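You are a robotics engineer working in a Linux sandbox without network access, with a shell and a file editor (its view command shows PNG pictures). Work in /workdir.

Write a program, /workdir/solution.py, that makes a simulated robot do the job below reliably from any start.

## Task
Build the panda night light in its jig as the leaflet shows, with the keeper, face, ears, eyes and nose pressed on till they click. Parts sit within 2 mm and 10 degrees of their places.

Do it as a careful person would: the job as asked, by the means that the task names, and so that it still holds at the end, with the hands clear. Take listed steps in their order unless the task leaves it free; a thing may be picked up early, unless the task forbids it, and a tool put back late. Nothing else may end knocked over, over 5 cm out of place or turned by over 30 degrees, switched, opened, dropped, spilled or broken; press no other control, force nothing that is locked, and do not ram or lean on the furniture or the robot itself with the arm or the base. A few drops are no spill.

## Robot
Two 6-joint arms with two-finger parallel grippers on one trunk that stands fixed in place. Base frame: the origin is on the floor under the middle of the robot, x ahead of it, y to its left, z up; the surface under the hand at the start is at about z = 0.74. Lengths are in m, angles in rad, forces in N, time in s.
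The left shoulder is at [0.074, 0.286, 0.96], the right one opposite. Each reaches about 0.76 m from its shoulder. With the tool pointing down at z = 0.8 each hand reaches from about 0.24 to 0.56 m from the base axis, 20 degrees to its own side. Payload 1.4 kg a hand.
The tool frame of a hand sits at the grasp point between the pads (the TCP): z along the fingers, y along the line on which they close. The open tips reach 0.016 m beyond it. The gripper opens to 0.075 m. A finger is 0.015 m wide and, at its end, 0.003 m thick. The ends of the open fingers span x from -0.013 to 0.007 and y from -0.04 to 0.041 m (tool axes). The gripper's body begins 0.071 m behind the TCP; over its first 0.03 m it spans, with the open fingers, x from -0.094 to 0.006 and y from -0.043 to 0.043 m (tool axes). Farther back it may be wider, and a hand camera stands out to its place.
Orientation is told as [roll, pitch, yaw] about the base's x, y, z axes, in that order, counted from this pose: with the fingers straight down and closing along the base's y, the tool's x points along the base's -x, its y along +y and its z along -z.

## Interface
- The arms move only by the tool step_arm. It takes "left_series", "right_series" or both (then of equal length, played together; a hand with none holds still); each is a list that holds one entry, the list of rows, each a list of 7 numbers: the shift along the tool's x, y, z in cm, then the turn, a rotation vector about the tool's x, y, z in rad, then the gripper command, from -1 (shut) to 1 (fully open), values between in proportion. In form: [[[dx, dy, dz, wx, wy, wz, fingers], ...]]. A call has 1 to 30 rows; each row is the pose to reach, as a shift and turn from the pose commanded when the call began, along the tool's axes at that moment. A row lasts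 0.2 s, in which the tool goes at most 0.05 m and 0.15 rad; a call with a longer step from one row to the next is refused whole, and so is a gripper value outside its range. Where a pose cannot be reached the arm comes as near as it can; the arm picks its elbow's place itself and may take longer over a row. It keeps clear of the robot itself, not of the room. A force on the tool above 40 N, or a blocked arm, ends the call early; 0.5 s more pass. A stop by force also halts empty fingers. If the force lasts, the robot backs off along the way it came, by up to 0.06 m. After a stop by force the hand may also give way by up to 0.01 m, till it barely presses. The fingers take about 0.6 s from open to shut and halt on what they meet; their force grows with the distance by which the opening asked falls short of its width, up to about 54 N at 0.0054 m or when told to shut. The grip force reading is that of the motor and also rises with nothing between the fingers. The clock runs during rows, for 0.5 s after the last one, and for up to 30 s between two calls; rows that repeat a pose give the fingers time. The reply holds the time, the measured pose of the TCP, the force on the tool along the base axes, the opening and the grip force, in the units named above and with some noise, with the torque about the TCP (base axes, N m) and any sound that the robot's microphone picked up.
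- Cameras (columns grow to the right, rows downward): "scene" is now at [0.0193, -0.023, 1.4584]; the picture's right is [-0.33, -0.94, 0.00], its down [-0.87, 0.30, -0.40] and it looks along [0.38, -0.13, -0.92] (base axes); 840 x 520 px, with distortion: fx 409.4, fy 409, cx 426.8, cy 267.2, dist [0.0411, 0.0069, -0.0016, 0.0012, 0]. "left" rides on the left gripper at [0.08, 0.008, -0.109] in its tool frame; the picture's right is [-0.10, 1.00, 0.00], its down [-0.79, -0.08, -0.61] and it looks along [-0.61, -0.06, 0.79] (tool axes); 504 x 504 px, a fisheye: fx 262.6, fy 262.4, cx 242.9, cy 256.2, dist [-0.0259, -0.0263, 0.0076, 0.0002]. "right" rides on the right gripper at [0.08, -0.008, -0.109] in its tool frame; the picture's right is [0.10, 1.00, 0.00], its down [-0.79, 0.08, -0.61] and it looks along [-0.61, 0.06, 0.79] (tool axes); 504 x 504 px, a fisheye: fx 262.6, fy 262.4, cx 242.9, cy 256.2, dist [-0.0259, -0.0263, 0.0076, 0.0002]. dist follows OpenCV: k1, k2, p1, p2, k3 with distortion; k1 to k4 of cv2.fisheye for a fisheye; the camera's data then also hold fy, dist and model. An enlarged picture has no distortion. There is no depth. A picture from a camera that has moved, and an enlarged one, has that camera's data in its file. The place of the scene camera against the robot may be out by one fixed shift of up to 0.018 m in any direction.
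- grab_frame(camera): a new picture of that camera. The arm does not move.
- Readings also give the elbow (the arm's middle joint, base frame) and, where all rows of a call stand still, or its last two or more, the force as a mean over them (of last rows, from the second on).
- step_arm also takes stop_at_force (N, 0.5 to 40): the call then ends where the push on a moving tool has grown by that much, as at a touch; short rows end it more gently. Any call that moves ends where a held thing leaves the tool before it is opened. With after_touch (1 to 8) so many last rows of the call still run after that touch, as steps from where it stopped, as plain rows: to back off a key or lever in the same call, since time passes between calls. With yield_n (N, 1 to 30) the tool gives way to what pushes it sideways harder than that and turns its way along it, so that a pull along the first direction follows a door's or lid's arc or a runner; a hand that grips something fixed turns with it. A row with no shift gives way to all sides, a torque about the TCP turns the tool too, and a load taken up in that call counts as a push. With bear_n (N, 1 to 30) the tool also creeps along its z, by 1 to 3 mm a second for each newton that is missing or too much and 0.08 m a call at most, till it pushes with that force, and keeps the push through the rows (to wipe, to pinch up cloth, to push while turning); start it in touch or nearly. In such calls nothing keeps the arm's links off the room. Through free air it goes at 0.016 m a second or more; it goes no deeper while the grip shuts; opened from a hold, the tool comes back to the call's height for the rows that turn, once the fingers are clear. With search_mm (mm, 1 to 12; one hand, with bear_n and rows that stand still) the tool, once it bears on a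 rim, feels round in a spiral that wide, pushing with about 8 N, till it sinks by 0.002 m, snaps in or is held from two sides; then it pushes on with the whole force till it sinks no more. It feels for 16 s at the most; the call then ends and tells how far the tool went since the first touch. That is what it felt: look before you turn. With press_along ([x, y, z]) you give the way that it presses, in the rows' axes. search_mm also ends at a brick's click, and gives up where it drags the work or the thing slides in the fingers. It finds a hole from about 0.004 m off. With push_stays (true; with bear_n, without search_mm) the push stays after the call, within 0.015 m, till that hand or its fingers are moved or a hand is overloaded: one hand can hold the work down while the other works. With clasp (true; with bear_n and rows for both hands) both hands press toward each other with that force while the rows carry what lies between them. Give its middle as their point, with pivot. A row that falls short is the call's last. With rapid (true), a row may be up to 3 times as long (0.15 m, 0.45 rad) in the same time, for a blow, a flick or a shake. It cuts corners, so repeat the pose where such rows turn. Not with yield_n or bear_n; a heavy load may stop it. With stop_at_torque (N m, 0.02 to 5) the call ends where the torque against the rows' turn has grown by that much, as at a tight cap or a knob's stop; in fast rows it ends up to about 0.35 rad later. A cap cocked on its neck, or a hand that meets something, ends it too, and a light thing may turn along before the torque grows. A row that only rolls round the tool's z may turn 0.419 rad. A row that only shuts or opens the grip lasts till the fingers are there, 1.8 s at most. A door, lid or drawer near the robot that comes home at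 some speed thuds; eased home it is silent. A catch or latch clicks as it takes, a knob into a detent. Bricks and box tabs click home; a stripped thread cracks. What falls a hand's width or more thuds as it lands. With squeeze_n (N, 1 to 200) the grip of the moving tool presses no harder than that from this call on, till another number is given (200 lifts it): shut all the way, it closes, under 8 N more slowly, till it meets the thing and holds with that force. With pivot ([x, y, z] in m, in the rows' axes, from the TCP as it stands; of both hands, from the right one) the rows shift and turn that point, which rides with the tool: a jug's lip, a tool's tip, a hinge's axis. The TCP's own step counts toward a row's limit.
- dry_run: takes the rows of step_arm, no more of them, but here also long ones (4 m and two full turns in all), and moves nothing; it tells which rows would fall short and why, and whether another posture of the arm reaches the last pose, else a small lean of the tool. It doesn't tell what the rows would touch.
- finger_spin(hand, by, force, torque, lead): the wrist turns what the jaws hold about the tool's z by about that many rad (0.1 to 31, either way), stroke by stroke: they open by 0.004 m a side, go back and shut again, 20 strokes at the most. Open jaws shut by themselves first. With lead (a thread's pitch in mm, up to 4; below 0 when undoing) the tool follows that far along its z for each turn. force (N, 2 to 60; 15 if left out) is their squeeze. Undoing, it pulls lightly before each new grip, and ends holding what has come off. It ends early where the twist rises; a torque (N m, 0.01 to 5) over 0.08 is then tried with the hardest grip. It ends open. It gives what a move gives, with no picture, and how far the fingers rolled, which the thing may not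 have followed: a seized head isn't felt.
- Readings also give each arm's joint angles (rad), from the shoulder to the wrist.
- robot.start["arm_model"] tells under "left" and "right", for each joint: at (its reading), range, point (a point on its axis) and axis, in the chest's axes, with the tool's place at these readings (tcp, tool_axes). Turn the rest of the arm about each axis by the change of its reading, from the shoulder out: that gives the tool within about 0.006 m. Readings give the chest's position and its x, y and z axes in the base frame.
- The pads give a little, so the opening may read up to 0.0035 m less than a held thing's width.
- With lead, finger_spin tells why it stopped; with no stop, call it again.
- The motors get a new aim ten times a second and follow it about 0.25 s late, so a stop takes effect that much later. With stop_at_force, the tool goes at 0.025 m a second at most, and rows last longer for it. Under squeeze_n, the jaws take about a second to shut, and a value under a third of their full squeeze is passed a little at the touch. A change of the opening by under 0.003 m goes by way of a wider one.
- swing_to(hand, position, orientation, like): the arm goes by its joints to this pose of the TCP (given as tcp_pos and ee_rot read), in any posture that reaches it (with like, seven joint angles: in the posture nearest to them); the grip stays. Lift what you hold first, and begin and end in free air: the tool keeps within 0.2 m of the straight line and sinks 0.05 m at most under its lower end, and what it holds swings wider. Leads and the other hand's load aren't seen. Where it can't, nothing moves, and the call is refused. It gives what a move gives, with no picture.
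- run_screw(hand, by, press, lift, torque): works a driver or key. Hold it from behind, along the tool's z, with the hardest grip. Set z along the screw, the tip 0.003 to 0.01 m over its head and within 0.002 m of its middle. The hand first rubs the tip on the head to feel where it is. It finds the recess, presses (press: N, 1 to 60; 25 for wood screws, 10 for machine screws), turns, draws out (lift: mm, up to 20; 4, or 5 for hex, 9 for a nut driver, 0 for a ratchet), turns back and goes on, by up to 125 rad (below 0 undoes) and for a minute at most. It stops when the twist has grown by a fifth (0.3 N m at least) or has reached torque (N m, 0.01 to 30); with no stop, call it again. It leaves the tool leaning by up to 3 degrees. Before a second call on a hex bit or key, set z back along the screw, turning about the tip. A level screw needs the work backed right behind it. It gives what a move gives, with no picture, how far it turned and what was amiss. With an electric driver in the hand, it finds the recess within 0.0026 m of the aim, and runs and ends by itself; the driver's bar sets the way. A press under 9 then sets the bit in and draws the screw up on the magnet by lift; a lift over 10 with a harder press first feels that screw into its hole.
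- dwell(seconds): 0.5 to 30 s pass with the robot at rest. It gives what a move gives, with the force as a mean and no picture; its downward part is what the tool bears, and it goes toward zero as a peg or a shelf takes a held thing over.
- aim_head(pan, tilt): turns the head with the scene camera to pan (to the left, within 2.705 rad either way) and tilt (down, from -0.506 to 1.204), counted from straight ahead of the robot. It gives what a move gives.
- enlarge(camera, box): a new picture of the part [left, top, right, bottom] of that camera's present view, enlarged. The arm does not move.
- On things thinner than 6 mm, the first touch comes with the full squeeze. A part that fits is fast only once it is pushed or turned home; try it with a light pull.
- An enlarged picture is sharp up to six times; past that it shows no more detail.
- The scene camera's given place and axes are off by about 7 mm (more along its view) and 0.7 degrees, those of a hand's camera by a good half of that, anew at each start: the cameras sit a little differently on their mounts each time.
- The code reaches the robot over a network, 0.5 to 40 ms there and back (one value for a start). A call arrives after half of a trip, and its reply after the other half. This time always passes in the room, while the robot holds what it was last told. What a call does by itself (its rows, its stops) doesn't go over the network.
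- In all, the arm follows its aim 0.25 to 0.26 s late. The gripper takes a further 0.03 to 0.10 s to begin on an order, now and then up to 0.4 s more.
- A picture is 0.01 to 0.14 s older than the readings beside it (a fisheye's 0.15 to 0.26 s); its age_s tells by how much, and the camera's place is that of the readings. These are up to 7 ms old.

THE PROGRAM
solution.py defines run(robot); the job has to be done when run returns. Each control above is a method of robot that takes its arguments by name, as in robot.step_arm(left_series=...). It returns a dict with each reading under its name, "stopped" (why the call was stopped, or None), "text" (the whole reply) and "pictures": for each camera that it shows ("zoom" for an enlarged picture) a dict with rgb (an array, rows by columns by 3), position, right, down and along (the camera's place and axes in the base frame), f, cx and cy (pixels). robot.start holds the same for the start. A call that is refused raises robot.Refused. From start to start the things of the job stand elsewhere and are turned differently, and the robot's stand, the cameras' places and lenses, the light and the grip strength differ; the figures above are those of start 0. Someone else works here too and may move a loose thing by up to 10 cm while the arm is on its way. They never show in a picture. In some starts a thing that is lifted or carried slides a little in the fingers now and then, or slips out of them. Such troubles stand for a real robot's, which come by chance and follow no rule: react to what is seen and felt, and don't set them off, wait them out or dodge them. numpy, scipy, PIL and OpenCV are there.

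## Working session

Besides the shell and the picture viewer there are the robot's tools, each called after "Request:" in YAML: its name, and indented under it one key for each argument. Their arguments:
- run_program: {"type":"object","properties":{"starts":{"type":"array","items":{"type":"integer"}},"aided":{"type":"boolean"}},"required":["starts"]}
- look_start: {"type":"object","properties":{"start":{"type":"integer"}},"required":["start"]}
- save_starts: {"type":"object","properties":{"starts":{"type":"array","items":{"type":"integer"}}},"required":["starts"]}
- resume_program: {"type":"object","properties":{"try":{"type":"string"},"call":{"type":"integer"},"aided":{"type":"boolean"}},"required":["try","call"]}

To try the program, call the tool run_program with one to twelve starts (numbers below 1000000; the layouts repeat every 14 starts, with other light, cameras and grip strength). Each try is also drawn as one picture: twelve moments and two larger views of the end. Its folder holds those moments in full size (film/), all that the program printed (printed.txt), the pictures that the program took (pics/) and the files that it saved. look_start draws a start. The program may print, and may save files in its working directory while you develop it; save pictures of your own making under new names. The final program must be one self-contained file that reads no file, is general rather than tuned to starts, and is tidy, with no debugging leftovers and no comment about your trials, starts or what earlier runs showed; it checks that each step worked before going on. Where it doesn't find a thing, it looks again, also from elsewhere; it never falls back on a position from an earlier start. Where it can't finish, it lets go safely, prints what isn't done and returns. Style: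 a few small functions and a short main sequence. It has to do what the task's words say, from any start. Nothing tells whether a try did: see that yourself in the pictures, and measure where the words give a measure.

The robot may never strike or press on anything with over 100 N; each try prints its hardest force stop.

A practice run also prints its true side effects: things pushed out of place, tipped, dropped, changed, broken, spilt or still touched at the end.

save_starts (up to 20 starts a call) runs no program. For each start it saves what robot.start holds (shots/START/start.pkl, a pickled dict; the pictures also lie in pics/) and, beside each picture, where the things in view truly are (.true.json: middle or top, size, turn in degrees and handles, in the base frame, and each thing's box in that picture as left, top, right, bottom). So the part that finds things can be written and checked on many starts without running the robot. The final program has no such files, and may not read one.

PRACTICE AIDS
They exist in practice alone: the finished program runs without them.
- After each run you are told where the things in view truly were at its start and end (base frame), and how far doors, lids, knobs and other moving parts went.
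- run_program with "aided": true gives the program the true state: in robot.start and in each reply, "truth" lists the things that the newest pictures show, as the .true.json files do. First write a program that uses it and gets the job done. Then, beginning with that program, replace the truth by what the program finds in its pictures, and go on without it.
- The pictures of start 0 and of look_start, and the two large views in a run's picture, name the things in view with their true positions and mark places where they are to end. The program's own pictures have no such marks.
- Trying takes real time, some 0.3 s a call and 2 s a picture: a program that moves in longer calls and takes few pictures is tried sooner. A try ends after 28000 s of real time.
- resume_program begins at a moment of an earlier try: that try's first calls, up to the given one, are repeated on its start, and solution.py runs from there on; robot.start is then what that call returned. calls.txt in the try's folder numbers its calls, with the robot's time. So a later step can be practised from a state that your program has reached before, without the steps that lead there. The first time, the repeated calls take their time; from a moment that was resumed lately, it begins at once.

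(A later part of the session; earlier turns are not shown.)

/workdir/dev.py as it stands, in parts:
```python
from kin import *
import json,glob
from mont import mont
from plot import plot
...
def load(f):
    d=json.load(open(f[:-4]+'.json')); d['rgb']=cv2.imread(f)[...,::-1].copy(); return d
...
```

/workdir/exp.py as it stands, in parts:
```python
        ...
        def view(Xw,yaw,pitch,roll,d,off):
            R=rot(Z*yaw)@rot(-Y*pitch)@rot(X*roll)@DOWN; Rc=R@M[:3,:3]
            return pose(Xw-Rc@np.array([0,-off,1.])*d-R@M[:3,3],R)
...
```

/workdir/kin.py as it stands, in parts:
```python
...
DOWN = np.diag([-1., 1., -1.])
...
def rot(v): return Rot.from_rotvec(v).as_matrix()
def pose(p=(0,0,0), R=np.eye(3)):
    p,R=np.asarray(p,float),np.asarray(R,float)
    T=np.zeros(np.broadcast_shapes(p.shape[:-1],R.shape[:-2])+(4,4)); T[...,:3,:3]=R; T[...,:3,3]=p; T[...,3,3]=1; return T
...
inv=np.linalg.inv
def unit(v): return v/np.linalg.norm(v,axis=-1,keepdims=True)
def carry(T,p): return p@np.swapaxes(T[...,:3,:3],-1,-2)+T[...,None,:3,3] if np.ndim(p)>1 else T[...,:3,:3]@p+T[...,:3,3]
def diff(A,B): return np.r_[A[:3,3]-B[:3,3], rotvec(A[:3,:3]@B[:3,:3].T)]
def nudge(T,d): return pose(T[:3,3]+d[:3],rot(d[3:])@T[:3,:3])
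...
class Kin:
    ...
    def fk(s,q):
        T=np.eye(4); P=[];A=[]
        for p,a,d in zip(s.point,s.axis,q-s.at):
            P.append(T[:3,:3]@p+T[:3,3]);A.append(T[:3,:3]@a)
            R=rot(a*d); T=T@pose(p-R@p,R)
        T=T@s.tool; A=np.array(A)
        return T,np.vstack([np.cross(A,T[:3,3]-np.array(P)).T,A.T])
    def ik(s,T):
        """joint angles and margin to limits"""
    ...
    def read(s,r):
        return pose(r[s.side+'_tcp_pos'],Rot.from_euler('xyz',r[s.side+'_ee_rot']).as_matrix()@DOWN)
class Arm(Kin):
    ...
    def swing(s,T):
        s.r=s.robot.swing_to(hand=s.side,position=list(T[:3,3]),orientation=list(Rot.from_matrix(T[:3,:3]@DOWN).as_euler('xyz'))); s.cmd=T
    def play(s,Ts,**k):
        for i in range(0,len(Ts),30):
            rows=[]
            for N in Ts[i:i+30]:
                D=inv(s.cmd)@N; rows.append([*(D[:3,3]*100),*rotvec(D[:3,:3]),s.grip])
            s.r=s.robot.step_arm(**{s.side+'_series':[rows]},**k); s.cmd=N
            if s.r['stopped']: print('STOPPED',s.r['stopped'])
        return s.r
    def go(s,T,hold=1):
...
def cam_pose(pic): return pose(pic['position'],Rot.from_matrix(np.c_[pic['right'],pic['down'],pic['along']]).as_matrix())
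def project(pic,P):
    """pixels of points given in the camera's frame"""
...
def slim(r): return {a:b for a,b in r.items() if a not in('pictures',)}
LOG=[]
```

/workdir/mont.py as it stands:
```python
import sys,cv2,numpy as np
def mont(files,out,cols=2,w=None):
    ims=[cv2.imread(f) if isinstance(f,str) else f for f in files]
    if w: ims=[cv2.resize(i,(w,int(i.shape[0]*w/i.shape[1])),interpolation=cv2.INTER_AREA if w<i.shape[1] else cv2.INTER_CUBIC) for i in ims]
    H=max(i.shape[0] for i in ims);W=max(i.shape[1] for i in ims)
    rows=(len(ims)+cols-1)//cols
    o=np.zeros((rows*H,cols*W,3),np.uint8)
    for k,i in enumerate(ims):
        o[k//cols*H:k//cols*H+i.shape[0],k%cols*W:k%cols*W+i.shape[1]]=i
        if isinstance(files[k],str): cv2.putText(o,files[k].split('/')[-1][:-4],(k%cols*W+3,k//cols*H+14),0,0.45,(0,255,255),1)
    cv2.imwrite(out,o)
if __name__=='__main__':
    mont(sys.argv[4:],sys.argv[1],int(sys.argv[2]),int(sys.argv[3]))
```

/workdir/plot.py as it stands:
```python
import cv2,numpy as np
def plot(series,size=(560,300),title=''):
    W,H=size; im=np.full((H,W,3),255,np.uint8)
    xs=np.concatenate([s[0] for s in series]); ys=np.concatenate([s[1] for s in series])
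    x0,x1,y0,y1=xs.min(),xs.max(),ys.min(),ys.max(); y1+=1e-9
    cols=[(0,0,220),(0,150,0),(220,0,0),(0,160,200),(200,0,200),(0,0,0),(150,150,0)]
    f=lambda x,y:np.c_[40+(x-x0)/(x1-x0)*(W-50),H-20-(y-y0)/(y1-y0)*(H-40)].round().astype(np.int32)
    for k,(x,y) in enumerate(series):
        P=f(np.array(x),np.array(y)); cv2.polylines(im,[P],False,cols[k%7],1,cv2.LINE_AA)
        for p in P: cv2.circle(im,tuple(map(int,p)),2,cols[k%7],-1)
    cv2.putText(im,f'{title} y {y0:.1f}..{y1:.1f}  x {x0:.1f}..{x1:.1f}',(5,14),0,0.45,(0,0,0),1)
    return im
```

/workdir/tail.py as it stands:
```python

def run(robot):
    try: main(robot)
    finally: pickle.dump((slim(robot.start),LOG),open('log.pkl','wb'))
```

View /workdir/m.png

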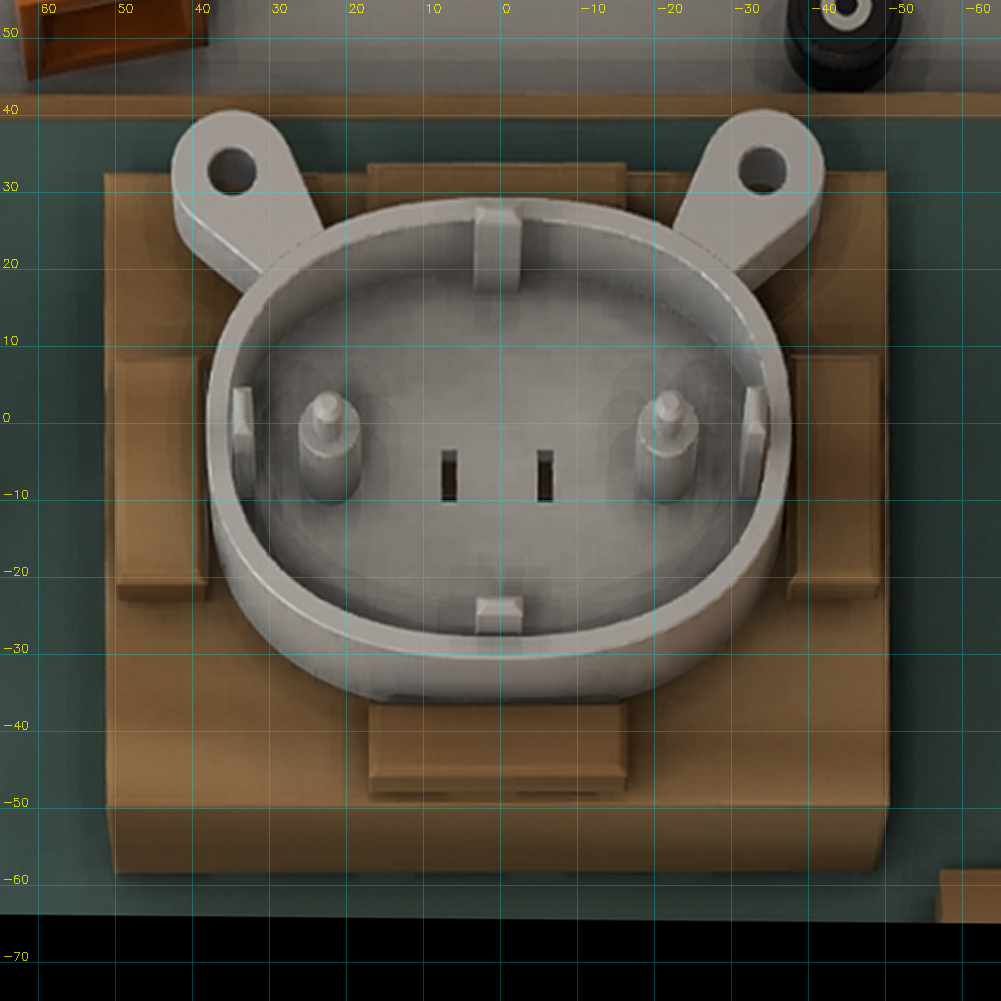

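```bash
cd /workdir; cat > vis.py <<'E'
from scipy.spatial import ConvexHull
from scipy.ndimage import gaussian_filter1d
MM=0.001
def oval(a,b,z,x=0,y=0,power=2,n=48):
    t=(np.arange(n)+.5)*2*np.pi/n; c,s=np.cos(t),np.sin(t)
    r=(abs(c)**power+abs(s)**power)**(-1/power)
    return np.c_[x+a*r*c,y+b*r*s,np.full(n,z)]*MM
def disc(r,z,x=0,y=0): return oval(r,r,z,x,y)
def rect(a,b,z,x=0,y=0): return (np.array([[a,b,0],[-a,b,0],[-a,-b,0],[a,-b,0]])+[x,y,z])*MM
def block(a,b,z0,z1,x=0,y=0): return np.r_[rect(a,b,z0,x,y),rect(a,b,z1,x,y)]
def lathe(*profile,x=0,y=0): return np.vstack([disc(r,z,x,y) for r,z in profile])
def sample(p,q,step):
    n=np.ceil(np.linalg.norm(q-p,axis=1)/step).astype(int); i=np.repeat(np.arange(len(p)),n)
    u=np.concatenate([(np.arange(k)+.5)/k for k in n])
    return i,p[i]+(q-p)[i]*u[:,None]
class Shape:
    def __init__(s,solids,marks=(),step=MM):
        s.planes=[];rows=[]
        for pts in solids:
            h=ConvexHull(pts); n=h.equations[:,:3]; s.planes.append(np.unique(h.equations.round(7),axis=0))
            for f,(tri,nb) in enumerate(zip(h.simplices,h.neighbors)):
                rows+=[[pts[tri[k-1]],pts[tri[k-2]],n[f],n[g]] for k,g in enumerate(nb) if g>f and n[f]@n[g]<.99999]
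        for m in marks:
            n=unit(np.cross(m[1]-m[0],m[2]-m[1])); rows+=[[p,q,n,n] for p,q in zip(m,np.roll(m,1,0))]
        p,q,n1,n2=np.array(rows).transpose(1,0,2); i,s.p=sample(p,q,step)
        s.t,s.n1,s.n2=unit(q-p)[i],n1[i],n2[i]
        s.length=(np.linalg.norm(q-p,axis=1)/np.bincount(i))[i]
        c=(s.n1*s.n2).sum(1); s.sharp=(c<.3)|(c>.999999); s.radius=np.linalg.norm(s.p,axis=1).max()
    def blocks(s,eye,P):
        """which of the points P the solids hide from the eye"""
        out=np.zeros(len(P),bool); P=P+unit(eye-P)*.6*MM
        for h in s.planes:
            a,b=P@h[:,:3].T+h[:,3],h[:,:3]@eye+h[:,3]
            with np.errstate(all='ignore'): t=a/(a-b)
            out|=(np.where(a>0,np.where(b>0,9,t),0).max(1)<np.where((b>0)&(a<=0),t,1).min(1))
        return out
    def outline(s,eye):
        v=eye-s.p; f1,f2=(v*s.n1).sum(1)>0,(v*s.n2).sum(1)>0
        i=np.flatnonzero((f1!=f2)|(s.sharp&f1))
        return i[~s.blocks(eye,s.p[i])]
class View:
    def __init__(s,pic,C):
        s.pic,s.C=pic,C; s.img=pic['rgb'].astype(np.float32); s.h,s.w=s.img.shape[:2]; s.covers=[]
    def px(s,P): return project(s.pic,carry(inv(s.C),P))
    def at(s,img,u): return cv2.remap(img,np.float32(u).reshape(len(u),-1,2),None,cv2.INTER_LINEAR,borderMode=cv2.BORDER_REPLICATE).reshape(u.shape[:-1]+img.shape[2:])
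    def edges(s,shape,T):
        eye=s.C[:3,3]; i=shape.outline(carry(inv(T),eye)); P=carry(T,shape.p[i]); u=s.px(P)
        ok=(u>3).all(1)&(u<[s.w-4,s.h-4]).all(1)
        for other,O in s.covers: ok&=~other.blocks(carry(inv(O),eye),carry(inv(O),P))
        i,P,u=i[ok],P[ok],u[ok]
        t=s.px(P+shape.t[i]@T[:3,:3].T*shape.length[i,None])-u; L=np.linalg.norm(t,axis=1)+1e-9
        return P,u,t[:,::-1]*[1,-1]/L[:,None],L
    def field(s,blur):
        g=cv2.GaussianBlur(np.log(s.img+20),(0,0),max(1,blur/2)); g=cv2.Sobel(g,-1,1,0)+1j*cv2.Sobel(g,-1,0,1)
        z=(g*g).sum(2)/((abs(g)**2).sum(2)+(.25/max(1,blur/2))**2)
        return cv2.GaussianBlur(np.dstack([z.real,z.imag]).astype(np.float32),(0,0),blur/2)
    def scale(s,T): return s.pic['f']/carry(inv(s.C),T[:3,3])[2]
    def seek(s,u,n,reach):
        """offset, along n, of the best edge near each u, and its weight"""
        k=np.arange(-int(reach*1.5)-4,int(reach*1.5)+5); t=n[:,::-1]*[1,-1]
        prof=sum(s.at(s.img,u[:,None]+k[:,None]*n[:,None]+j*t[:,None]) for j in(-1.5,0,1.5))/3
        g=np.linalg.norm(gaussian_filter1d(prof,1.,axis=1,order=1),axis=2)
        c=(g/(gaussian_filter1d(prof.mean(2),2.,axis=1)+20))[:,1:-1]
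        a,b,d=g[:,:-2],g[:,1:-1],g[:,2:]
        merit=((b>a)&(b>=d))*np.sqrt(c)*np.exp(-.5*(k[1:-1]/reach)**2); j=merit.argmax(1); r=np.arange(len(u))
        a,b,d,c=a[r,j],b[r,j],d[r,j],c[r,j]
        return k[1:-1][j]+np.clip(.5*(a-d)/(a-2*b+d-1e-9),-1,1),(merit[r,j]>0)*c**2/(c**2+.04**2)
def shift(view,shape,T,reach,blur):
    """the pose moved across the picture to where its outline fits best"""
    k=view.scale(T); F=view.field(blur*k); P,u,n,L=view.edges(shape,T)
    j=np.searchsorted(np.cumsum(L),np.linspace(0,L.sum(),152)[1:-1]); u,n=u[j],n[j]
    g=np.arange(-reach,reach+1e-9,blur/1.5)*k; d=np.stack(np.meshgrid(g,g),-1).reshape(-1,2)
    sc=(view.at(F,u+d[:,None])*np.c_[n[:,0]**2-n[:,1]**2,2*n[:,0]*n[:,1]]).sum(2).mean(1)
    return pose(view.C[:3,:2]@d[sc.argmax()]/k)@T,sc.max()
def fit(views,shape,T,spread=(.02,.02,.02,.2,.2,.2),reach=(2,1.4,1,.7,.5,.35,.25,.25),prior=None):
    prior=T if prior is None else prior; W0=np.diag(1/np.square(spread))
    for r in reach:
        H,b,good,total=W0.copy(),W0@diff(prior,T),0,1e-9
        for v in views:
            P,u,n,L=v.edges(shape,T)
            if len(P)<5: continue
            k=max(r*MM*v.scale(T),1.5); e,w=v.seek(u,n,k); L=np.minimum(L,6)
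            move=[np.broadcast_to(a,P.shape) for a in np.eye(3)]+[np.cross(a,P-T[:3,3]) for a in np.eye(3)]
            J=np.array([((v.px(P+m*1e-5)-u)*n).sum(1)*1e5 for m in move]).T
            w=w*L/12; d=np.zeros(6)
            for _ in range(4):
                ww=w/(1+((e-J@d)/(k/3))**2)**2/(k/3)**2; Hv,bv=J.T@(J*ww[:,None]),J.T@(ww*e); d=np.linalg.solve(Hv+W0,bv+W0@diff(prior,T))
            H+=Hv;b+=bv; good+=(w*12*(abs(e-J@d)<1.2)).sum(); total+=L.sum()
        T=nudge(T,np.linalg.solve(H,b))
    return T,good/total,H
E
cat >> dev.py <<'E'
exec(open('/workdir/vis.py').read())
def draw(v,items,z=2,gain=1):
    im=cv2.resize(np.clip(v.pic['rgb'][...,::-1]*float(gain),0,255).astype(np.uint8),None,fx=z,fy=z,interpolation=cv2.INTER_CUBIC)
    for k,(sh,T) in enumerate(items):
        for p in v.edges(sh,T)[1]: cv2.circle(im,tuple(int(x) for x in ((p+.5)*z-.5)*16),16,[(0,0,255),(0,255,0),(255,0,255),(255,255,0)][k%4],-1,cv2.LINE_AA,4)
    return im
def shape_fit(make,par,data,free=None,iters=4,fix=False,reach=(.5,.35,.25,.25)):
    """data: list of [view,T]; refines params of make(par) jointly with the poses"""
    par=dict(par); free=free or list(par)
    for it in range(iters):
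        sh=make(par); others=[make({**par,k:par[k]+.05}) for k in free]; H=np.eye(len(free))*1.; b=np.zeros(len(free))
        for d in data:
            v=d[0]
            if not fix: d[1]=fit([v],sh,d[1],reach=reach)[0]
            T=d[1]; P,u,n,L=v.edges(sh,T); k=max(1.5,reach[-1]*MM*v.scale(T)*(2 if it<iters/2 else 1)); e,w=v.seek(u,n,k); w=w*np.minimum(L,6)/12/(1+(e/(k/3))**2)**2/(k/3)**2
            move=[np.broadcast_to(a,P.shape) for a in np.eye(3)]+[np.cross(a,P-T[:3,3]) for a in np.eye(3)]
            J=np.array([((v.px(P+m*1e-5)-u)*n).sum(1)*1e5 for m in move]).T; G=[]
            for o in others:
                _,u2,n2,_=v.edges(o,T); dd=u2[None]-u[:,None]; c=np.linalg.norm(dd,axis=2)+30*(1-abs(n@n2.T)); j=c.argmin(1); dd=u2[j]-u
                g=(dd*n2[j]).sum(1)*np.sign((n*n2[j]).sum(1))/.05; g[abs(g)>v.scale(T)*MM*12]=0; G.append(g)
            G=np.array(G).T
            Hpp=J.T@(J*w[:,None])+np.diag(1/np.square([.02]*3+[.2]*3))*(1e12 if fix else 1); Hps=J.T@(G*w[:,None])
            H+=G.T@(G*w[:,None])-Hps.T@np.linalg.solve(Hpp,Hps); b+=G.T@(w*e)-Hps.T@np.linalg.solve(Hpp,J.T@(w*e))
        dp=np.linalg.solve(H,b)
        for k,x in zip(free,dp): par[k]+=x
    print({k:(round(float(par[k]),2),round(float(s),2)) for k,s in zip(free,np.sqrt(np.diag(inv(H))))})
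    return par
E
cat > t1.py <<'E'
from dev import *
def make(p):
    m=[oval(p['a'],p['b'],14,power=p['pw'],n=120),oval(p['ai'],p['bi'],14,power=p['pwi'],n=120)]
    for s in(1,-1):
        m+=[disc(p['hr'],p['hz'],p['hx'],s*p['hy']),rect(p['sa'],p['sb'],p['sz'],p['sx'],s*p['sy'])]
    sh=Shape([block(p['ja'],p['jb'],-20,p['jz'],p['jx'])]+[lathe((p['tr'],p['tz']),(p['tr'],p['hz']),x=p['hx'],y=s*p['hy']) for s in(1,-1)]+[np.r_[oval(p['a']-.5,p['b']-.5,0,power=p['pw']),oval(p['a']-4,p['b']-4,1,power=p['pw'])]],m)
    wall=Shape([np.r_[oval(p['a']-.3,p['b']-.3,0,power=p['pw']),oval(p['a']-.3,p['b']-.3,13.5,power=p['pw'])]])
    keep=~((abs(sh.p[:,2]-.0005)<.00051)&(abs(sh.p[:,0])<.031)&(abs(sh.p[:,1])<.039))
    for k in('p','t','n1','n2','length','sharp'): setattr(sh,k,getattr(sh,k)[keep])
    b0=sh.blocks; sh.blocks=lambda eye,P:b0(eye,P)|(wall.blocks(eye,P)&((P[:,2]<.001)|(abs(P[:,1])>.02))&(P[:,2]<.0135))
    return sh
par=dict(a=30,b=38,pw=2.5,ai=27.4,bi=35.4,pwi=2.5,hr=3.2,hz=14,hx=33,hy=34.5,sa=3.4,sb=1,sz=2.5,sx=0,sy=6.3,ja=42,jb=52,jz=0,jx=0,tr=8,tz=8)
if __name__=='__main__':
    sh=make(par); data=[]
    for st in(3,17,31,0):
        S,L=pickle.load(open(f'runs/010_start{st}/log.pkl','rb')); c=[t['centre'] for t in S['truth'] if 'back shell' in t['name']][0]
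        T0=pose([c[0]-.006,c[1],.772])
        for tag,cam,r in L:
            if tag!='shell': continue
            p=r['pictures']['zoom']; v=View(p,cam_pose(p)); best=None
            T,sc=shift(v,sh,T0,.025,.002); T,g,H=fit([v],sh,T,reach=(3,3,2,2,1.4,1,.7,.5,.35,.25))
            data.append([v,T,st,cam,slim(r),T0,g])
    print(np.array([d[6] for d in data]))
    pickle.dump(data,open('shell_data.pkl','wb'))
    cv2.imwrite('m.png',np.hstack([draw(data[i][0],[(sh,data[i][1])],1.6) for i in(1,4)]))
E
time python3 t1.py
```

```text
[0.63 0.64 0.62 0.56 0.53 0.52 0.55 0.55 0.62 0.71 0.54 0.64 0.64 0.59 0.36 0.65 0.5  0.67 0.68 0.56 0.61 0.38 0.45 0.62 0.63 0.64 0.62 0.56 0.55 0.53 0.63 0.61 0.68 0.68 0.57 0.65 0.65 0.61 0.56
 0.66 0.57 0.63 0.65 0.63 0.6  0.39 0.48 0.65 0.62 0.64 0.63 0.56 0.56 0.53 0.62 0.58 0.65 0.68 0.57 0.65 0.66 0.6  0.31 0.67 0.6  0.65 0.65 0.57 0.61 0.37 0.43 0.41 0.63 0.65 0.6  0.53 0.54 0.49
 0.42 0.45 0.64 0.68 0.52 0.62 0.62 0.58 0.53 0.59 0.45 0.6  0.64 0.53 0.67 0.57 0.62 0.63 0.66 0.51 0.61]
real	0m16.892s
user	0m15.757s
sys	0m1.365s
```

View /workdir/m.png

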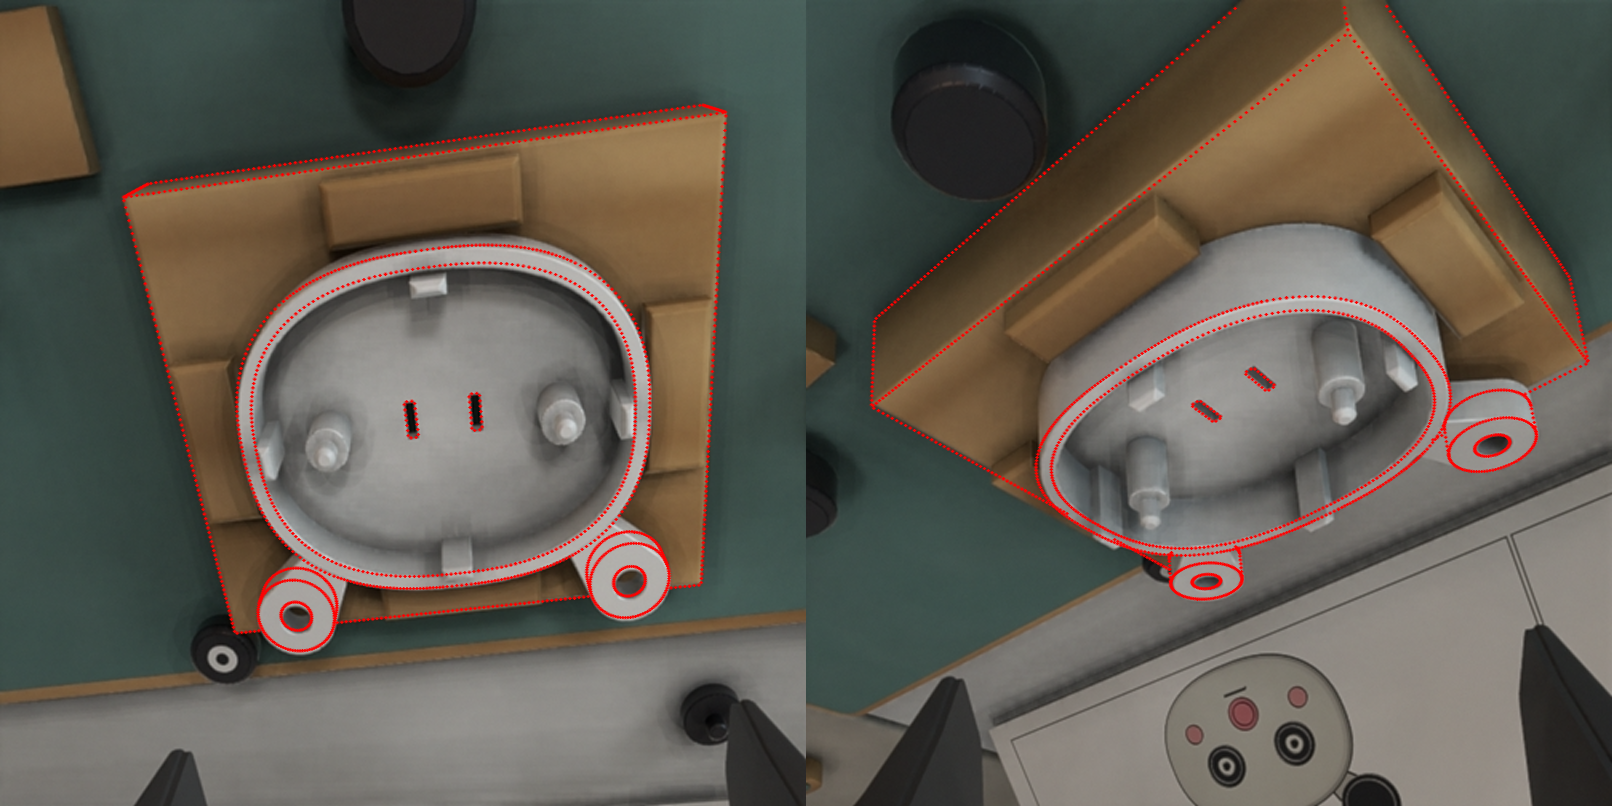

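```bash
cd /workdir; python3 - <<'E'
s=open('vis.py').read()
s=s.replace("s.sharp=(c<.3)|(c>.999999);","s.mark=c>.999999; s.sharp=(c<.3)|s.mark;").replace("return i[~s.blocks(eye,s.p[i])]","return i[s.mark[i]|~s.blocks(eye,s.p[i])]")
open('vis.py','w').write(s)
E
cat > t2.py <<'E'
from dev import *
def make(p):
    m=[oval(p['ai'],p['bi'],p['z'],power=p['pwi'],n=96)]
    for s in(1,-1):
        m+=[disc(p['hr'],p['hz'],p['hx'],s*p['hy']),rect(p['sa'],p['sb'],p['sz'],p['sx'],s*p['sy'])]
    so=[block(p['ja'],p['jb'],p['jz0'],0,p['jx'],p['jy'])]+[np.r_[lathe((p['tr'],p['tz']),(p['tr'],p['hz']),x=p['hx'],y=s*p['hy']),lathe((6,p['tz']),(6,p['hz']),x=19,y=s*23)] for s in(1,-1)]
    so+=[np.r_[oval(p['a']-2,p['b']-2,0,power=p['pw'],n=96),oval(p['a'],p['b'],2,power=p['pw'],n=96),oval(p['a'],p['b'],p['z'],power=p['pw'],n=96)]]
    so+=[block(p['ka'],p['kb'],0,p['kz'],p['jx']+s*p['kx'],p['jy']) for s in(1,-1)]+[block(p['la'],p['lb'],0,p['kz'],p['jx'],p['jy']+s*p['ly']) for s in(1,-1)]
    return Shape(so,m)
par=dict(a=30,b=38,z=14,pw=2.5,ai=27.4,bi=35.4,pwi=2.5,hr=3.2,hz=14,hx=33,hy=34.5,sa=3.4,sb=1,sz=2.5,sx=0,sy=6.3,ja=42,jb=52,jz0=-20,jx=0,jy=0,tr=8,tz=8,ka=6,kb=17,kz=6,kx=36.5,la=15,lb=6,ly=44.5)
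if __name__=='__main__':
    data=pickle.load(open('shell_data.pkl','rb'))
    sub=[d for d in data if d[6]>.55 and d[3]!='scene'][::2]
    par=shape_fit(make,par,sub,[k for k in par if k not in('hy','sx')],iters=4)
    sh=make(par)
    for d in data:
        T,sc=shift(d[0],sh,d[5],.025,.002); d[1],d[6],H=fit([d[0]],sh,T,reach=(3,3,2,2,1.4,1,.7,.5,.35,.25))
    print(np.array([d[6] for d in data]))
    pickle.dump(data,open('shell_data.pkl','wb'));pickle.dump(par,open('shell_par.pkl','wb'))
    cv2.imwrite('m.png',np.hstack([draw(data[i][0],[(sh,data[i][1])],1.6) for i in(7,4)]))
E
time python3 t2.py
```

```text
{'a': (30.1, 0.01), 'b': (38.08, 0.01), 'z': (14.53, 0.02), 'pw': (2.37, 0.0), 'ai': (27.15, 0.01), 'bi': (35.29, 0.02), 'pwi': (2.36, 0.01), 'hr': (3.06, 0.02), 'hz': (14.43, 0.03), 'hx': (33.34, 0.02), 'sa': (3.37, 0.02), 'sb': (0.94, 0.01), 'sz': (2.79, 0.03), 'sy': (6.35, 0.01), 'ja': (42.0, 0.01), 'jb': (52.0, 0.01), 'jz0': (-19.76, 0.04), 'jx': (0.0, 0.01), 'jy': (0.03, 0.01), 'tr': (8.01, 0.01), 'tz': (7.65, 0.1), 'ka': (6.02, 0.01), 'kb': (16.98, 0.01), 'kz': (6.22, 0.03), 'kx': (36.4, 0.01), 'la': (15.02, 0.02), 'lb': (6.0, 0.01), 'ly': (44.35, 0.01)}
[0.75 0.74 0.69 0.63 0.59 0.67 0.65 0.66 0.71 0.71 0.69 0.77 0.73 0.66 0.3  0.61 0.7  0.7  0.66 0.65 0.38 0.41 0.72 0.77 0.76 0.74 0.69 0.64 0.61 0.67 0.68 0.68 0.74 0.73 0.68 0.79 0.75 0.69 0.63
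 0.6  0.69 0.7  0.65 0.69 0.71 0.41 0.69 0.78 0.74 0.74 0.68 0.63 0.59 0.68 0.65 0.7  0.73 0.74 0.7  0.78 0.75 0.67 0.34 0.6  0.7  0.7  0.66 0.64 0.74 0.42 0.69 0.77 0.76 0.74 0.69 0.62 0.57 0.64
 0.67 0.45 0.72 0.7  0.65 0.77 0.74 0.67 0.59 0.57 0.66 0.68 0.66 0.6  0.71 0.69 0.73 0.71 0.71 0.66 0.71]
real	9m15.130s
user	17m17.777s
sys	0m5.121s
```

View /workdir/m.png

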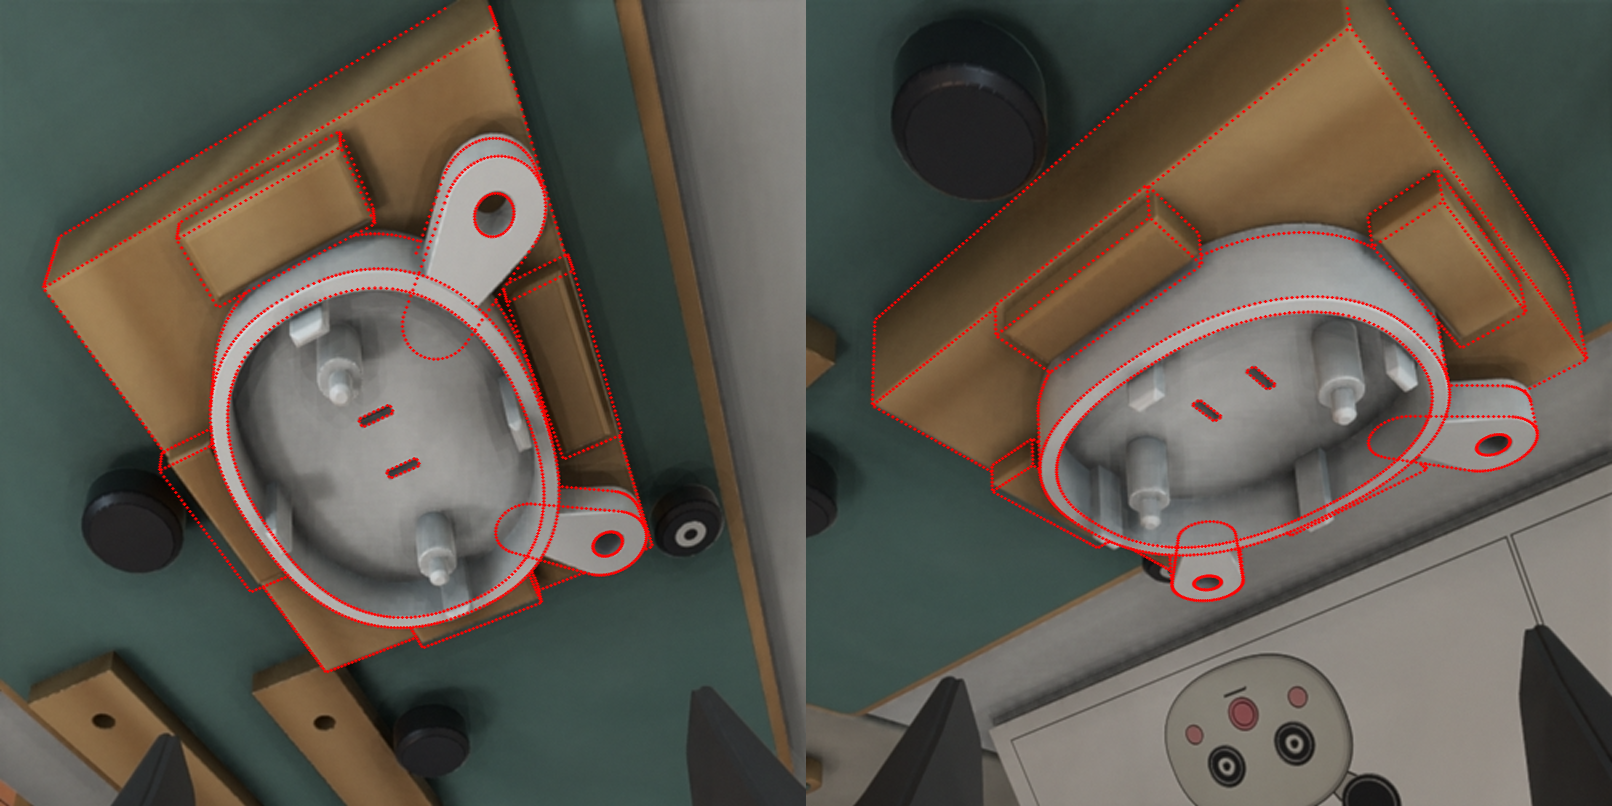

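```bash
cd /workdir; sed -i '1i import os; os.environ["OMP_NUM_THREADS"]=os.environ["OPENBLAS_NUM_THREADS"]="1"' dev.py
python3 - <<'E'
s=open('dev.py').read()
s=s.replace("dd=u2[None]-u[:,None]; c=np.linalg.norm(dd,axis=2)+30*(1-abs(n@n2.T)); j=c.argmin(1); dd=u2[j]-u","j=cKDTree(np.c_[u2,8*(n2[:,0]**2-n2[:,1]**2),16*n2[:,0]*n2[:,1]]).query(np.c_[u,8*(n[:,0]**2-n[:,1]**2),16*n[:,0]*n[:,1]])[1]; dd=u2[j]-u").replace("import json,glob","import json,glob\nfrom scipy.spatial import cKDTree")
open('dev.py','w').write(s)
E
cat > t3.py <<'E'
from dev import *
np.set_printoptions(precision=1)
data=pickle.load(open('shell_data.pkl','rb'))
for st in(3,17,31,0):
    S=pickle.load(open(f'runs/010_start{st}/log.pkl','rb'))[0]
    for side in('left','right'):
        K=Kin(S,side); A=[];B=[];Q=[]
        for v,T,s,cam,r,T0,g in data:
            if s!=st or cam!=side or g<.55: continue
            Ct=T0@pose([.0005,0,0])@inv(T)@v.C; Tr=K.read(r); Tt=Ct@inv(v.C)@Tr
            q=K.ik(Tr)[0]; J=K.fk(q)[1]; d=diff(Tt,Tr); dq=K.ik(Tt)[0]-q
            if st==3: print(side,np.degrees(q),'d',d[:3]*1e3,np.degrees(d[3:]),'dq',np.degrees(dq))
            R=Tr[:3,:3]; A.append(np.c_[J,np.vstack([R,0*R]),np.vstack([0*R,R])]);B.append(d)
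        w=np.array([1e3]*3+[200]*3); A=np.array(A)*w[:,None]; B=np.array(B)*w
        P=np.diag([1/.05]*6+[1/.004]*3+[1/.007]*3)
        x=np.linalg.lstsq(np.vstack([A.reshape(-1,12),P]),np.r_[B.ravel(),np.zeros(12)],rcond=None)[0]; res=(B-A@x)/w
        print(st,side,len(B),'raw rms',np.sqrt(((B/w)**2).mean(0))*([1e3]*3+[57.3]*3),'dq',np.degrees(x[:6]),'mount',x[6:9]*1e3,np.degrees(x[9:]),'res',res.std(0)*([1e3]*3+[57.3]*3))
    for v,T,s,cam,r,T0,g in data:
        if s==st and cam=='scene': print('scene',diff(T,T0)*([1e3]*3+[57.3]*3))
E
python3 t3.py
```

```text
Traceback (most recent call last):
  File "/workdir/t3.py", line 10, in <module>
    Ct=T0@pose([.0005,0,0])@inv(T)@v.C; Tr=K.read(r); Tt=Ct@inv(v.C)@Tr
                                           ~~~~~~^^^
  File "/workdir/kin.py", line 50, in read
    return pose(r[s.side+'_tcp_pos'],Rot.from_euler('xyz',r[s.side+'_ee_rot']).as_matrix()@DOWN)
                ~^^^^^^^^^^^^^^^^^^^
KeyError: 'left_tcp_pos'
```

```bash
cd /workdir; sed -i 's/Tr=K.read(r);/Tr=v.C@inv(inv(K.read(S))@cam_pose(S["pictures"][side]));/' t3.py; python3 t3.py
```

```text
Traceback (most recent call last):
  File "/workdir/t3.py", line 10, in <module>
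    Ct=T0@pose([.0005,0,0])@inv(T)@v.C; Tr=v.C@inv(inv(K.read(S))@cam_pose(S["pictures"][side])); Tt=Ct@inv(v.C)@Tr
                                                                           ~^^^^^^^^^^^^
KeyError: 'pictures'
```

```bash
cd /workdir; sed -i "s#S=pickle.load(open(f'runs/010_start{st}/log.pkl','rb'))\[0\]#S=pickle.load(open(f'runs/010_start{st}/log.pkl','rb'))[0]; S['pictures']={c:load(f'runs/010_start{st}/pics/000_{c}.png') for c in ('left','right')}#" t3.py; python3 t3.py
```

```text
left [37.9 56.8 43.3 79.2 90.1 37.4] d [ 2.  -7.  -1.2] [-0.2 -1.  -0.7] dq [ 0.7  1.  -1.8 -0.2  0.4  0. ]
left [ 44.4  36.9  80.4  51.7 101.   42.7] d [-0.2 -6.8 -1.4] [ 0.2 -0.4 -0.6] dq [ 0.8  1.  -1.3  0.2  0.5  0.1]
left [ 52.5  25.2 103.8  30.2 115.9  46.8] d [-0.4 -7.6  0.2] [ 0.2 -0.2 -0.7] dq [ 0.8  1.1 -1.6  0.6  0.3  0. ]
left [ 45.7  17.  116.7  13.9  96.9   9.7] d [-4.1 -8.   1.8] [ 0.3 -1.  -0.6] dq [ 1.7  0.1 -0.4 -0.2  1.3  0.4]
left [43.6 31.6 75.8 60.6 92.5  9.4] d [-3.3 -9.4  0.4] [ 0.  -1.3 -0.7] dq [ 1.6  0.1 -0.2 -0.8  1.1  0.7]
left [ 42.2  34.2  82.5  47.6  81.5 -30.8] d [-5.6 -6.3  0.6] [-0.1 -1.1 -0.7] dq [ 1.4 -0.8  1.3 -1.4  0.9  0.5]
left [ 41.3  37.8  77.9  56.7  74.7 -66.3] d [-6.3 -3.4  0.2] [-0.1 -1.2 -0.6] dq [ 1.2 -1.6  2.6 -2.1  0.8  0.5]
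left [36.  50.  59.3 71.5 89.3 69.2] d [ 2.8 -7.5 -1.1] [-0.1 -0.7 -1. ] dq [ 0.7  1.5 -2.5  0.4  0.3 -0.3]
left [23.  49.2 70.6 65.9 68.4 78.7] d [ 4.3 -3.6 -1.7] [-0.1 -1.2 -0.9] dq [ 0.4  0.8 -1.3 -0.4  0.5 -0.5]
left [28.1 31.2 95.6 37.8 73.7 48.8] d [ 2.6 -4.7  2.4] [ 0.1 -1.2 -0.5] dq [ 0.6  0.  -0.8 -0.2  0.7 -0. ]
left [39.5 49.7 59.8 65.  92.9 40. ] d [ 1.1 -7.2 -0.1] [-0.2 -0.9 -0.5] dq [ 0.8  0.6 -1.2 -0.3  0.5  0.2]
3 left 11 raw rms [3.5 6.7 1.3 0.2 1.  0.7] dq [ 0.5 -0.4  1.  -1.3  0.4 -0.3] mount [-1.9 -5.2 -0.6] [-0.2  0.1  0. ] res [0.6 1.1 0.8 0.2 0.3 0.1]
right [37.5 54.2 47.9 77.2 89.6 37. ] d [ 5.4 -7.2 -1.6] [-3.  -0.   1.8] dq [-0.1  3.4 -6.   4.3  2.4 -1.9]
right [ 43.8  35.1  82.9  50.7 101.2  42.2] d [ 5.  -8.4 -2.5] [-3.7 -0.2  1.4] dq [-0.1  1.8 -2.4  2.6  2.5 -2.1]
right [ 44.5  15.8 118.6  12.9  96.1   8.9] d [ 5.5 -5.6 -4. ] [-3.6 -0.6  0.7] dq [ 0.   1.7 -1.9  2.   2.2 -2.2]
right [42.3 29.6 78.7 59.6 92.   8.2] d [ 4.6 -4.6 -1.2] [-3.4 -0.9  1.5] dq [ 0.4  1.7 -2.3  2.2  2.8 -1.7]
right [41.5 62.5 38.8 77.8 90.7  7.3] d [ 5.8 -4.6 -1.2] [-2.9 -1.   2. ] dq [ 0.3  3.5 -6.3  4.   2.8 -1.7]
right [ 41.1  35.4  85.   46.4  81.2 -31.8] d [ 4.6 -3.3 -3. ] [-2.9 -1.   1.4] dq [ 0.4  1.6 -2.1  1.8  2.5 -1.7]
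right [ 40.   36.4  80.4  56.4  74.4 -67.8] d [ 2.9 -1.9 -1.3] [-2.2 -1.3  1.6] dq [ 0.6  0.8 -1.1  1.   2.4 -1.3]
right [26.9 30.2 97.  37.5 73.3 47.4] d [ 3.6 -7.7 -6.1] [-3.2  0.1  1.1] dq [-0.1  1.7 -2.4  2.7  2.4 -1.9]
right [38.8 47.3 64.  63.4 93.1 39.5] d [ 4.5 -7.1 -1.4] [-3.3 -0.1  1.5] dq [-0.   2.3 -3.7  3.3  2.5 -1.8]
3 right 9 raw rms [4.7 6.  2.9 3.2 0.7 1.5] dq [ 0.1  1.  -0.8  1.2  2.1 -1.9] mount [-3.7 -0.3 -1.2] [ 0.5  0.1 -0. ] res [0.7 0.6 1.5 0.1 0.2 0.2]
scene [  6.1 -12.3   4.2  -0.5  -0.2   0. ]
17 left 11 raw rms [1.7 1.8 3.1 0.4 0.9 0.2] dq [ 0.5 -0.5  1.  -1.4  0.4  0.2] mount [-0.6  2.9 -4.3] [ 0.2  0.1 -0. ] res [0.6 0.9 0.6 0.2 0.2 0.1]
17 right 11 raw rms [4.3 2.3 1.9 3.  0.5 1.8] dq [ 0.   1.1 -1.   1.5  1.8 -2.2] mount [-3.9  5.6 -1.8] [ 0.3 -0.2 -0.1] res [0.7 1.3 1.4 0.1 0.3 0.2]
scene [16.8 -9.4 -0.8 -0.4 -0.   0.1]
31 left 11 raw rms [1.7 1.9 1.6 0.3 1.3 0.4] dq [ 0.5 -1.   1.8 -1.7  0.4 -0. ] mount [-1.2  1.7  1. ] [-0.3 -0.2 -0. ] res [0.8 1.1 0.7 0.2 0.2 0.2]
31 right 10 raw rms [3.  3.7 8.5 3.1 0.5 1.9] dq [ 0.   1.6 -1.5  1.4  2.  -2.1] mount [0.1 3.  2.3] [ 0.1  0.6 -0.1] res [0.8 1.2 1.5 0.1 0.2 0.2]
scene [-3.3  8.7 -3.6 -0.3  0.2 -0.1]
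0 left 10 raw rms [1.5 6.6 1.6 2.6 0.6 0.3] dq [-0.3  0.7 -0.4  1.   1.7 -0.6] mount [ 2.8 -1.7 -5.4] [-0.4  0.1  0. ] res [1.1 1.6 1.2 0.2 0.2 0.2]
0 right 15 raw rms [2.9 4.1 1.7 0.9 0.6 1.2] dq [-0.7 -0.5  0.9 -0.8 -1.3 -1.8] mount [ 2.9 -1.4 -0.5] [ 0.3  0.1 -0. ] res [0.6 0.6 0.6 0.1 0.2 0.2]
scene [21.2  3.7  0.8 -0.2 -0.4 -0. ]
```

```bash
cd /workdir
cat > exp.py <<'E'
def main(robot):
    A={s:Arm(robot,s) for s in('left','right')}
    home={'left':pose([0.25,0.35,1.0],DOWN),'right':pose([0.25,-0.35,1.0],DOWN)}
    for s in A: A[s].swing(home[s])
    robot.aim_head(pan=0,tilt=0.98)
    r=robot.grab_frame(camera='scene'); LOG.append(('scene',None,r))
    sc=r['pictures']['scene']
    things={}
    for t in robot.start['truth']+r['truth']: things[(t['name'],tuple(np.round(t['centre'],2)))]=t
    def zoom(cam,pic,C,Xw,rad,tag,t=None):
        P=carry(inv(C),Xw); u=project(pic,P); h=rad/np.linalg.norm(P)*pic['f']
        r=robot.enlarge(camera=cam,box=[int(u[0]-h),int(u[1]-h),int(u[0]+h),int(u[1]+h)]); LOG.append((tag,cam,r,t)); return r
    parts=[t for t in things.values() if any(w in t['name'] for w in('panda','keeper','mains','circuit'))]
    names=set()
    for t in parts:
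        key=(t['name'],t['tilt'])
        if key in names: continue
        names.add(key); Xw=np.array(t['centre']); side='left' if Xw[1]>-0.02 else 'right'; a=A[side]
        pic=robot.start['pictures'][side]; M=inv(a.read(robot.start))@cam_pose(pic); sg=1 if side=='left' else -1
        o=A['left' if side=='right' else 'right']
        if np.linalg.norm(o.cmd[:3,3]-home[o.side][:3,3])>.01: o.go(pose([0,0,0.06])@o.cmd); o.go(home[o.side])
        def view(Xw,yaw,pitch,roll,d,off):
            R=rot(Z*yaw)@rot(-Y*pitch)@rot(X*roll)@DOWN; Rc=R@M[:3,:3]
            return pose(Xw-Rc@np.array([0,-off,1.])*d-R@M[:3,3],R)
        for yaw,pitch,d in [(0,0.1,.2),(-.2,.6,.21),(-1.6,.5,.21),(.7,0,.2)]:
            T=view(Xw,yaw*sg,pitch,0,d,0.0 if pitch<.55 else -0.1)
            if T[2,3]<0.835: T=view(Xw,yaw*sg,pitch,0,d+(0.835-T[2,3])/np.cos(.65+pitch),0.0 if pitch<.55 else -0.1)
            if a.ik(T)[1]<0.03 or T[2,3]<.83: continue
            a.go(T,3); zoom(side,pic,a.read(a.r)@M,Xw,max(t['size'])/2+.022,'part',t)
    if len(robot.start['truth']) and any(t['tilt']==180 and 'nose' in t['name'] for t in parts):
        for s in A: A[s].go(pose([0,0,0.06])@A[s].cmd); A[s].go(home[s])
        for side,a in A.items():
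            pic=robot.start['pictures'][side]; M=inv(a.read(robot.start))@cam_pose(pic); sg=1 if side=='left' else -1
            a.go(pose([.42,.02*sg,.9],DOWN))
            for g in(1,.5,0,-.5,-.8,-1):
                a.grip=g; a.play([a.cmd]*4); zoom(side,pic,a.read(a.r)@M,carry(a.read(a.r),Z*.005),.028+.012*(g+1),'finger',slim(a.r))
            a.grip=-.3; a.go(home[side])
        a=A['left']; Cs=cam_pose(sc); p=np.array([.33,.0,1.02]); v=unit(p-Cs[:3,3]); z=unit(-Y+v*(v@Y))
        for y in(v,-v,np.cross(v,z),-np.cross(v,z)):
            T=pose(p,np.c_[np.cross(y,z),y,z])
            if a.ik(T)[1]<.03: print('no',y); continue
            a.go(T,3); zoom('scene',sc,Cs,carry(T,-Z*.04),.12,'hand',slim(a.r)); zoom('scene',sc,Cs,carry(T,-Z*.02),.05,'hand',slim(a.r))
E
cat kin.py exp.py tail.py > solution.py
```

```text
(no output)
```

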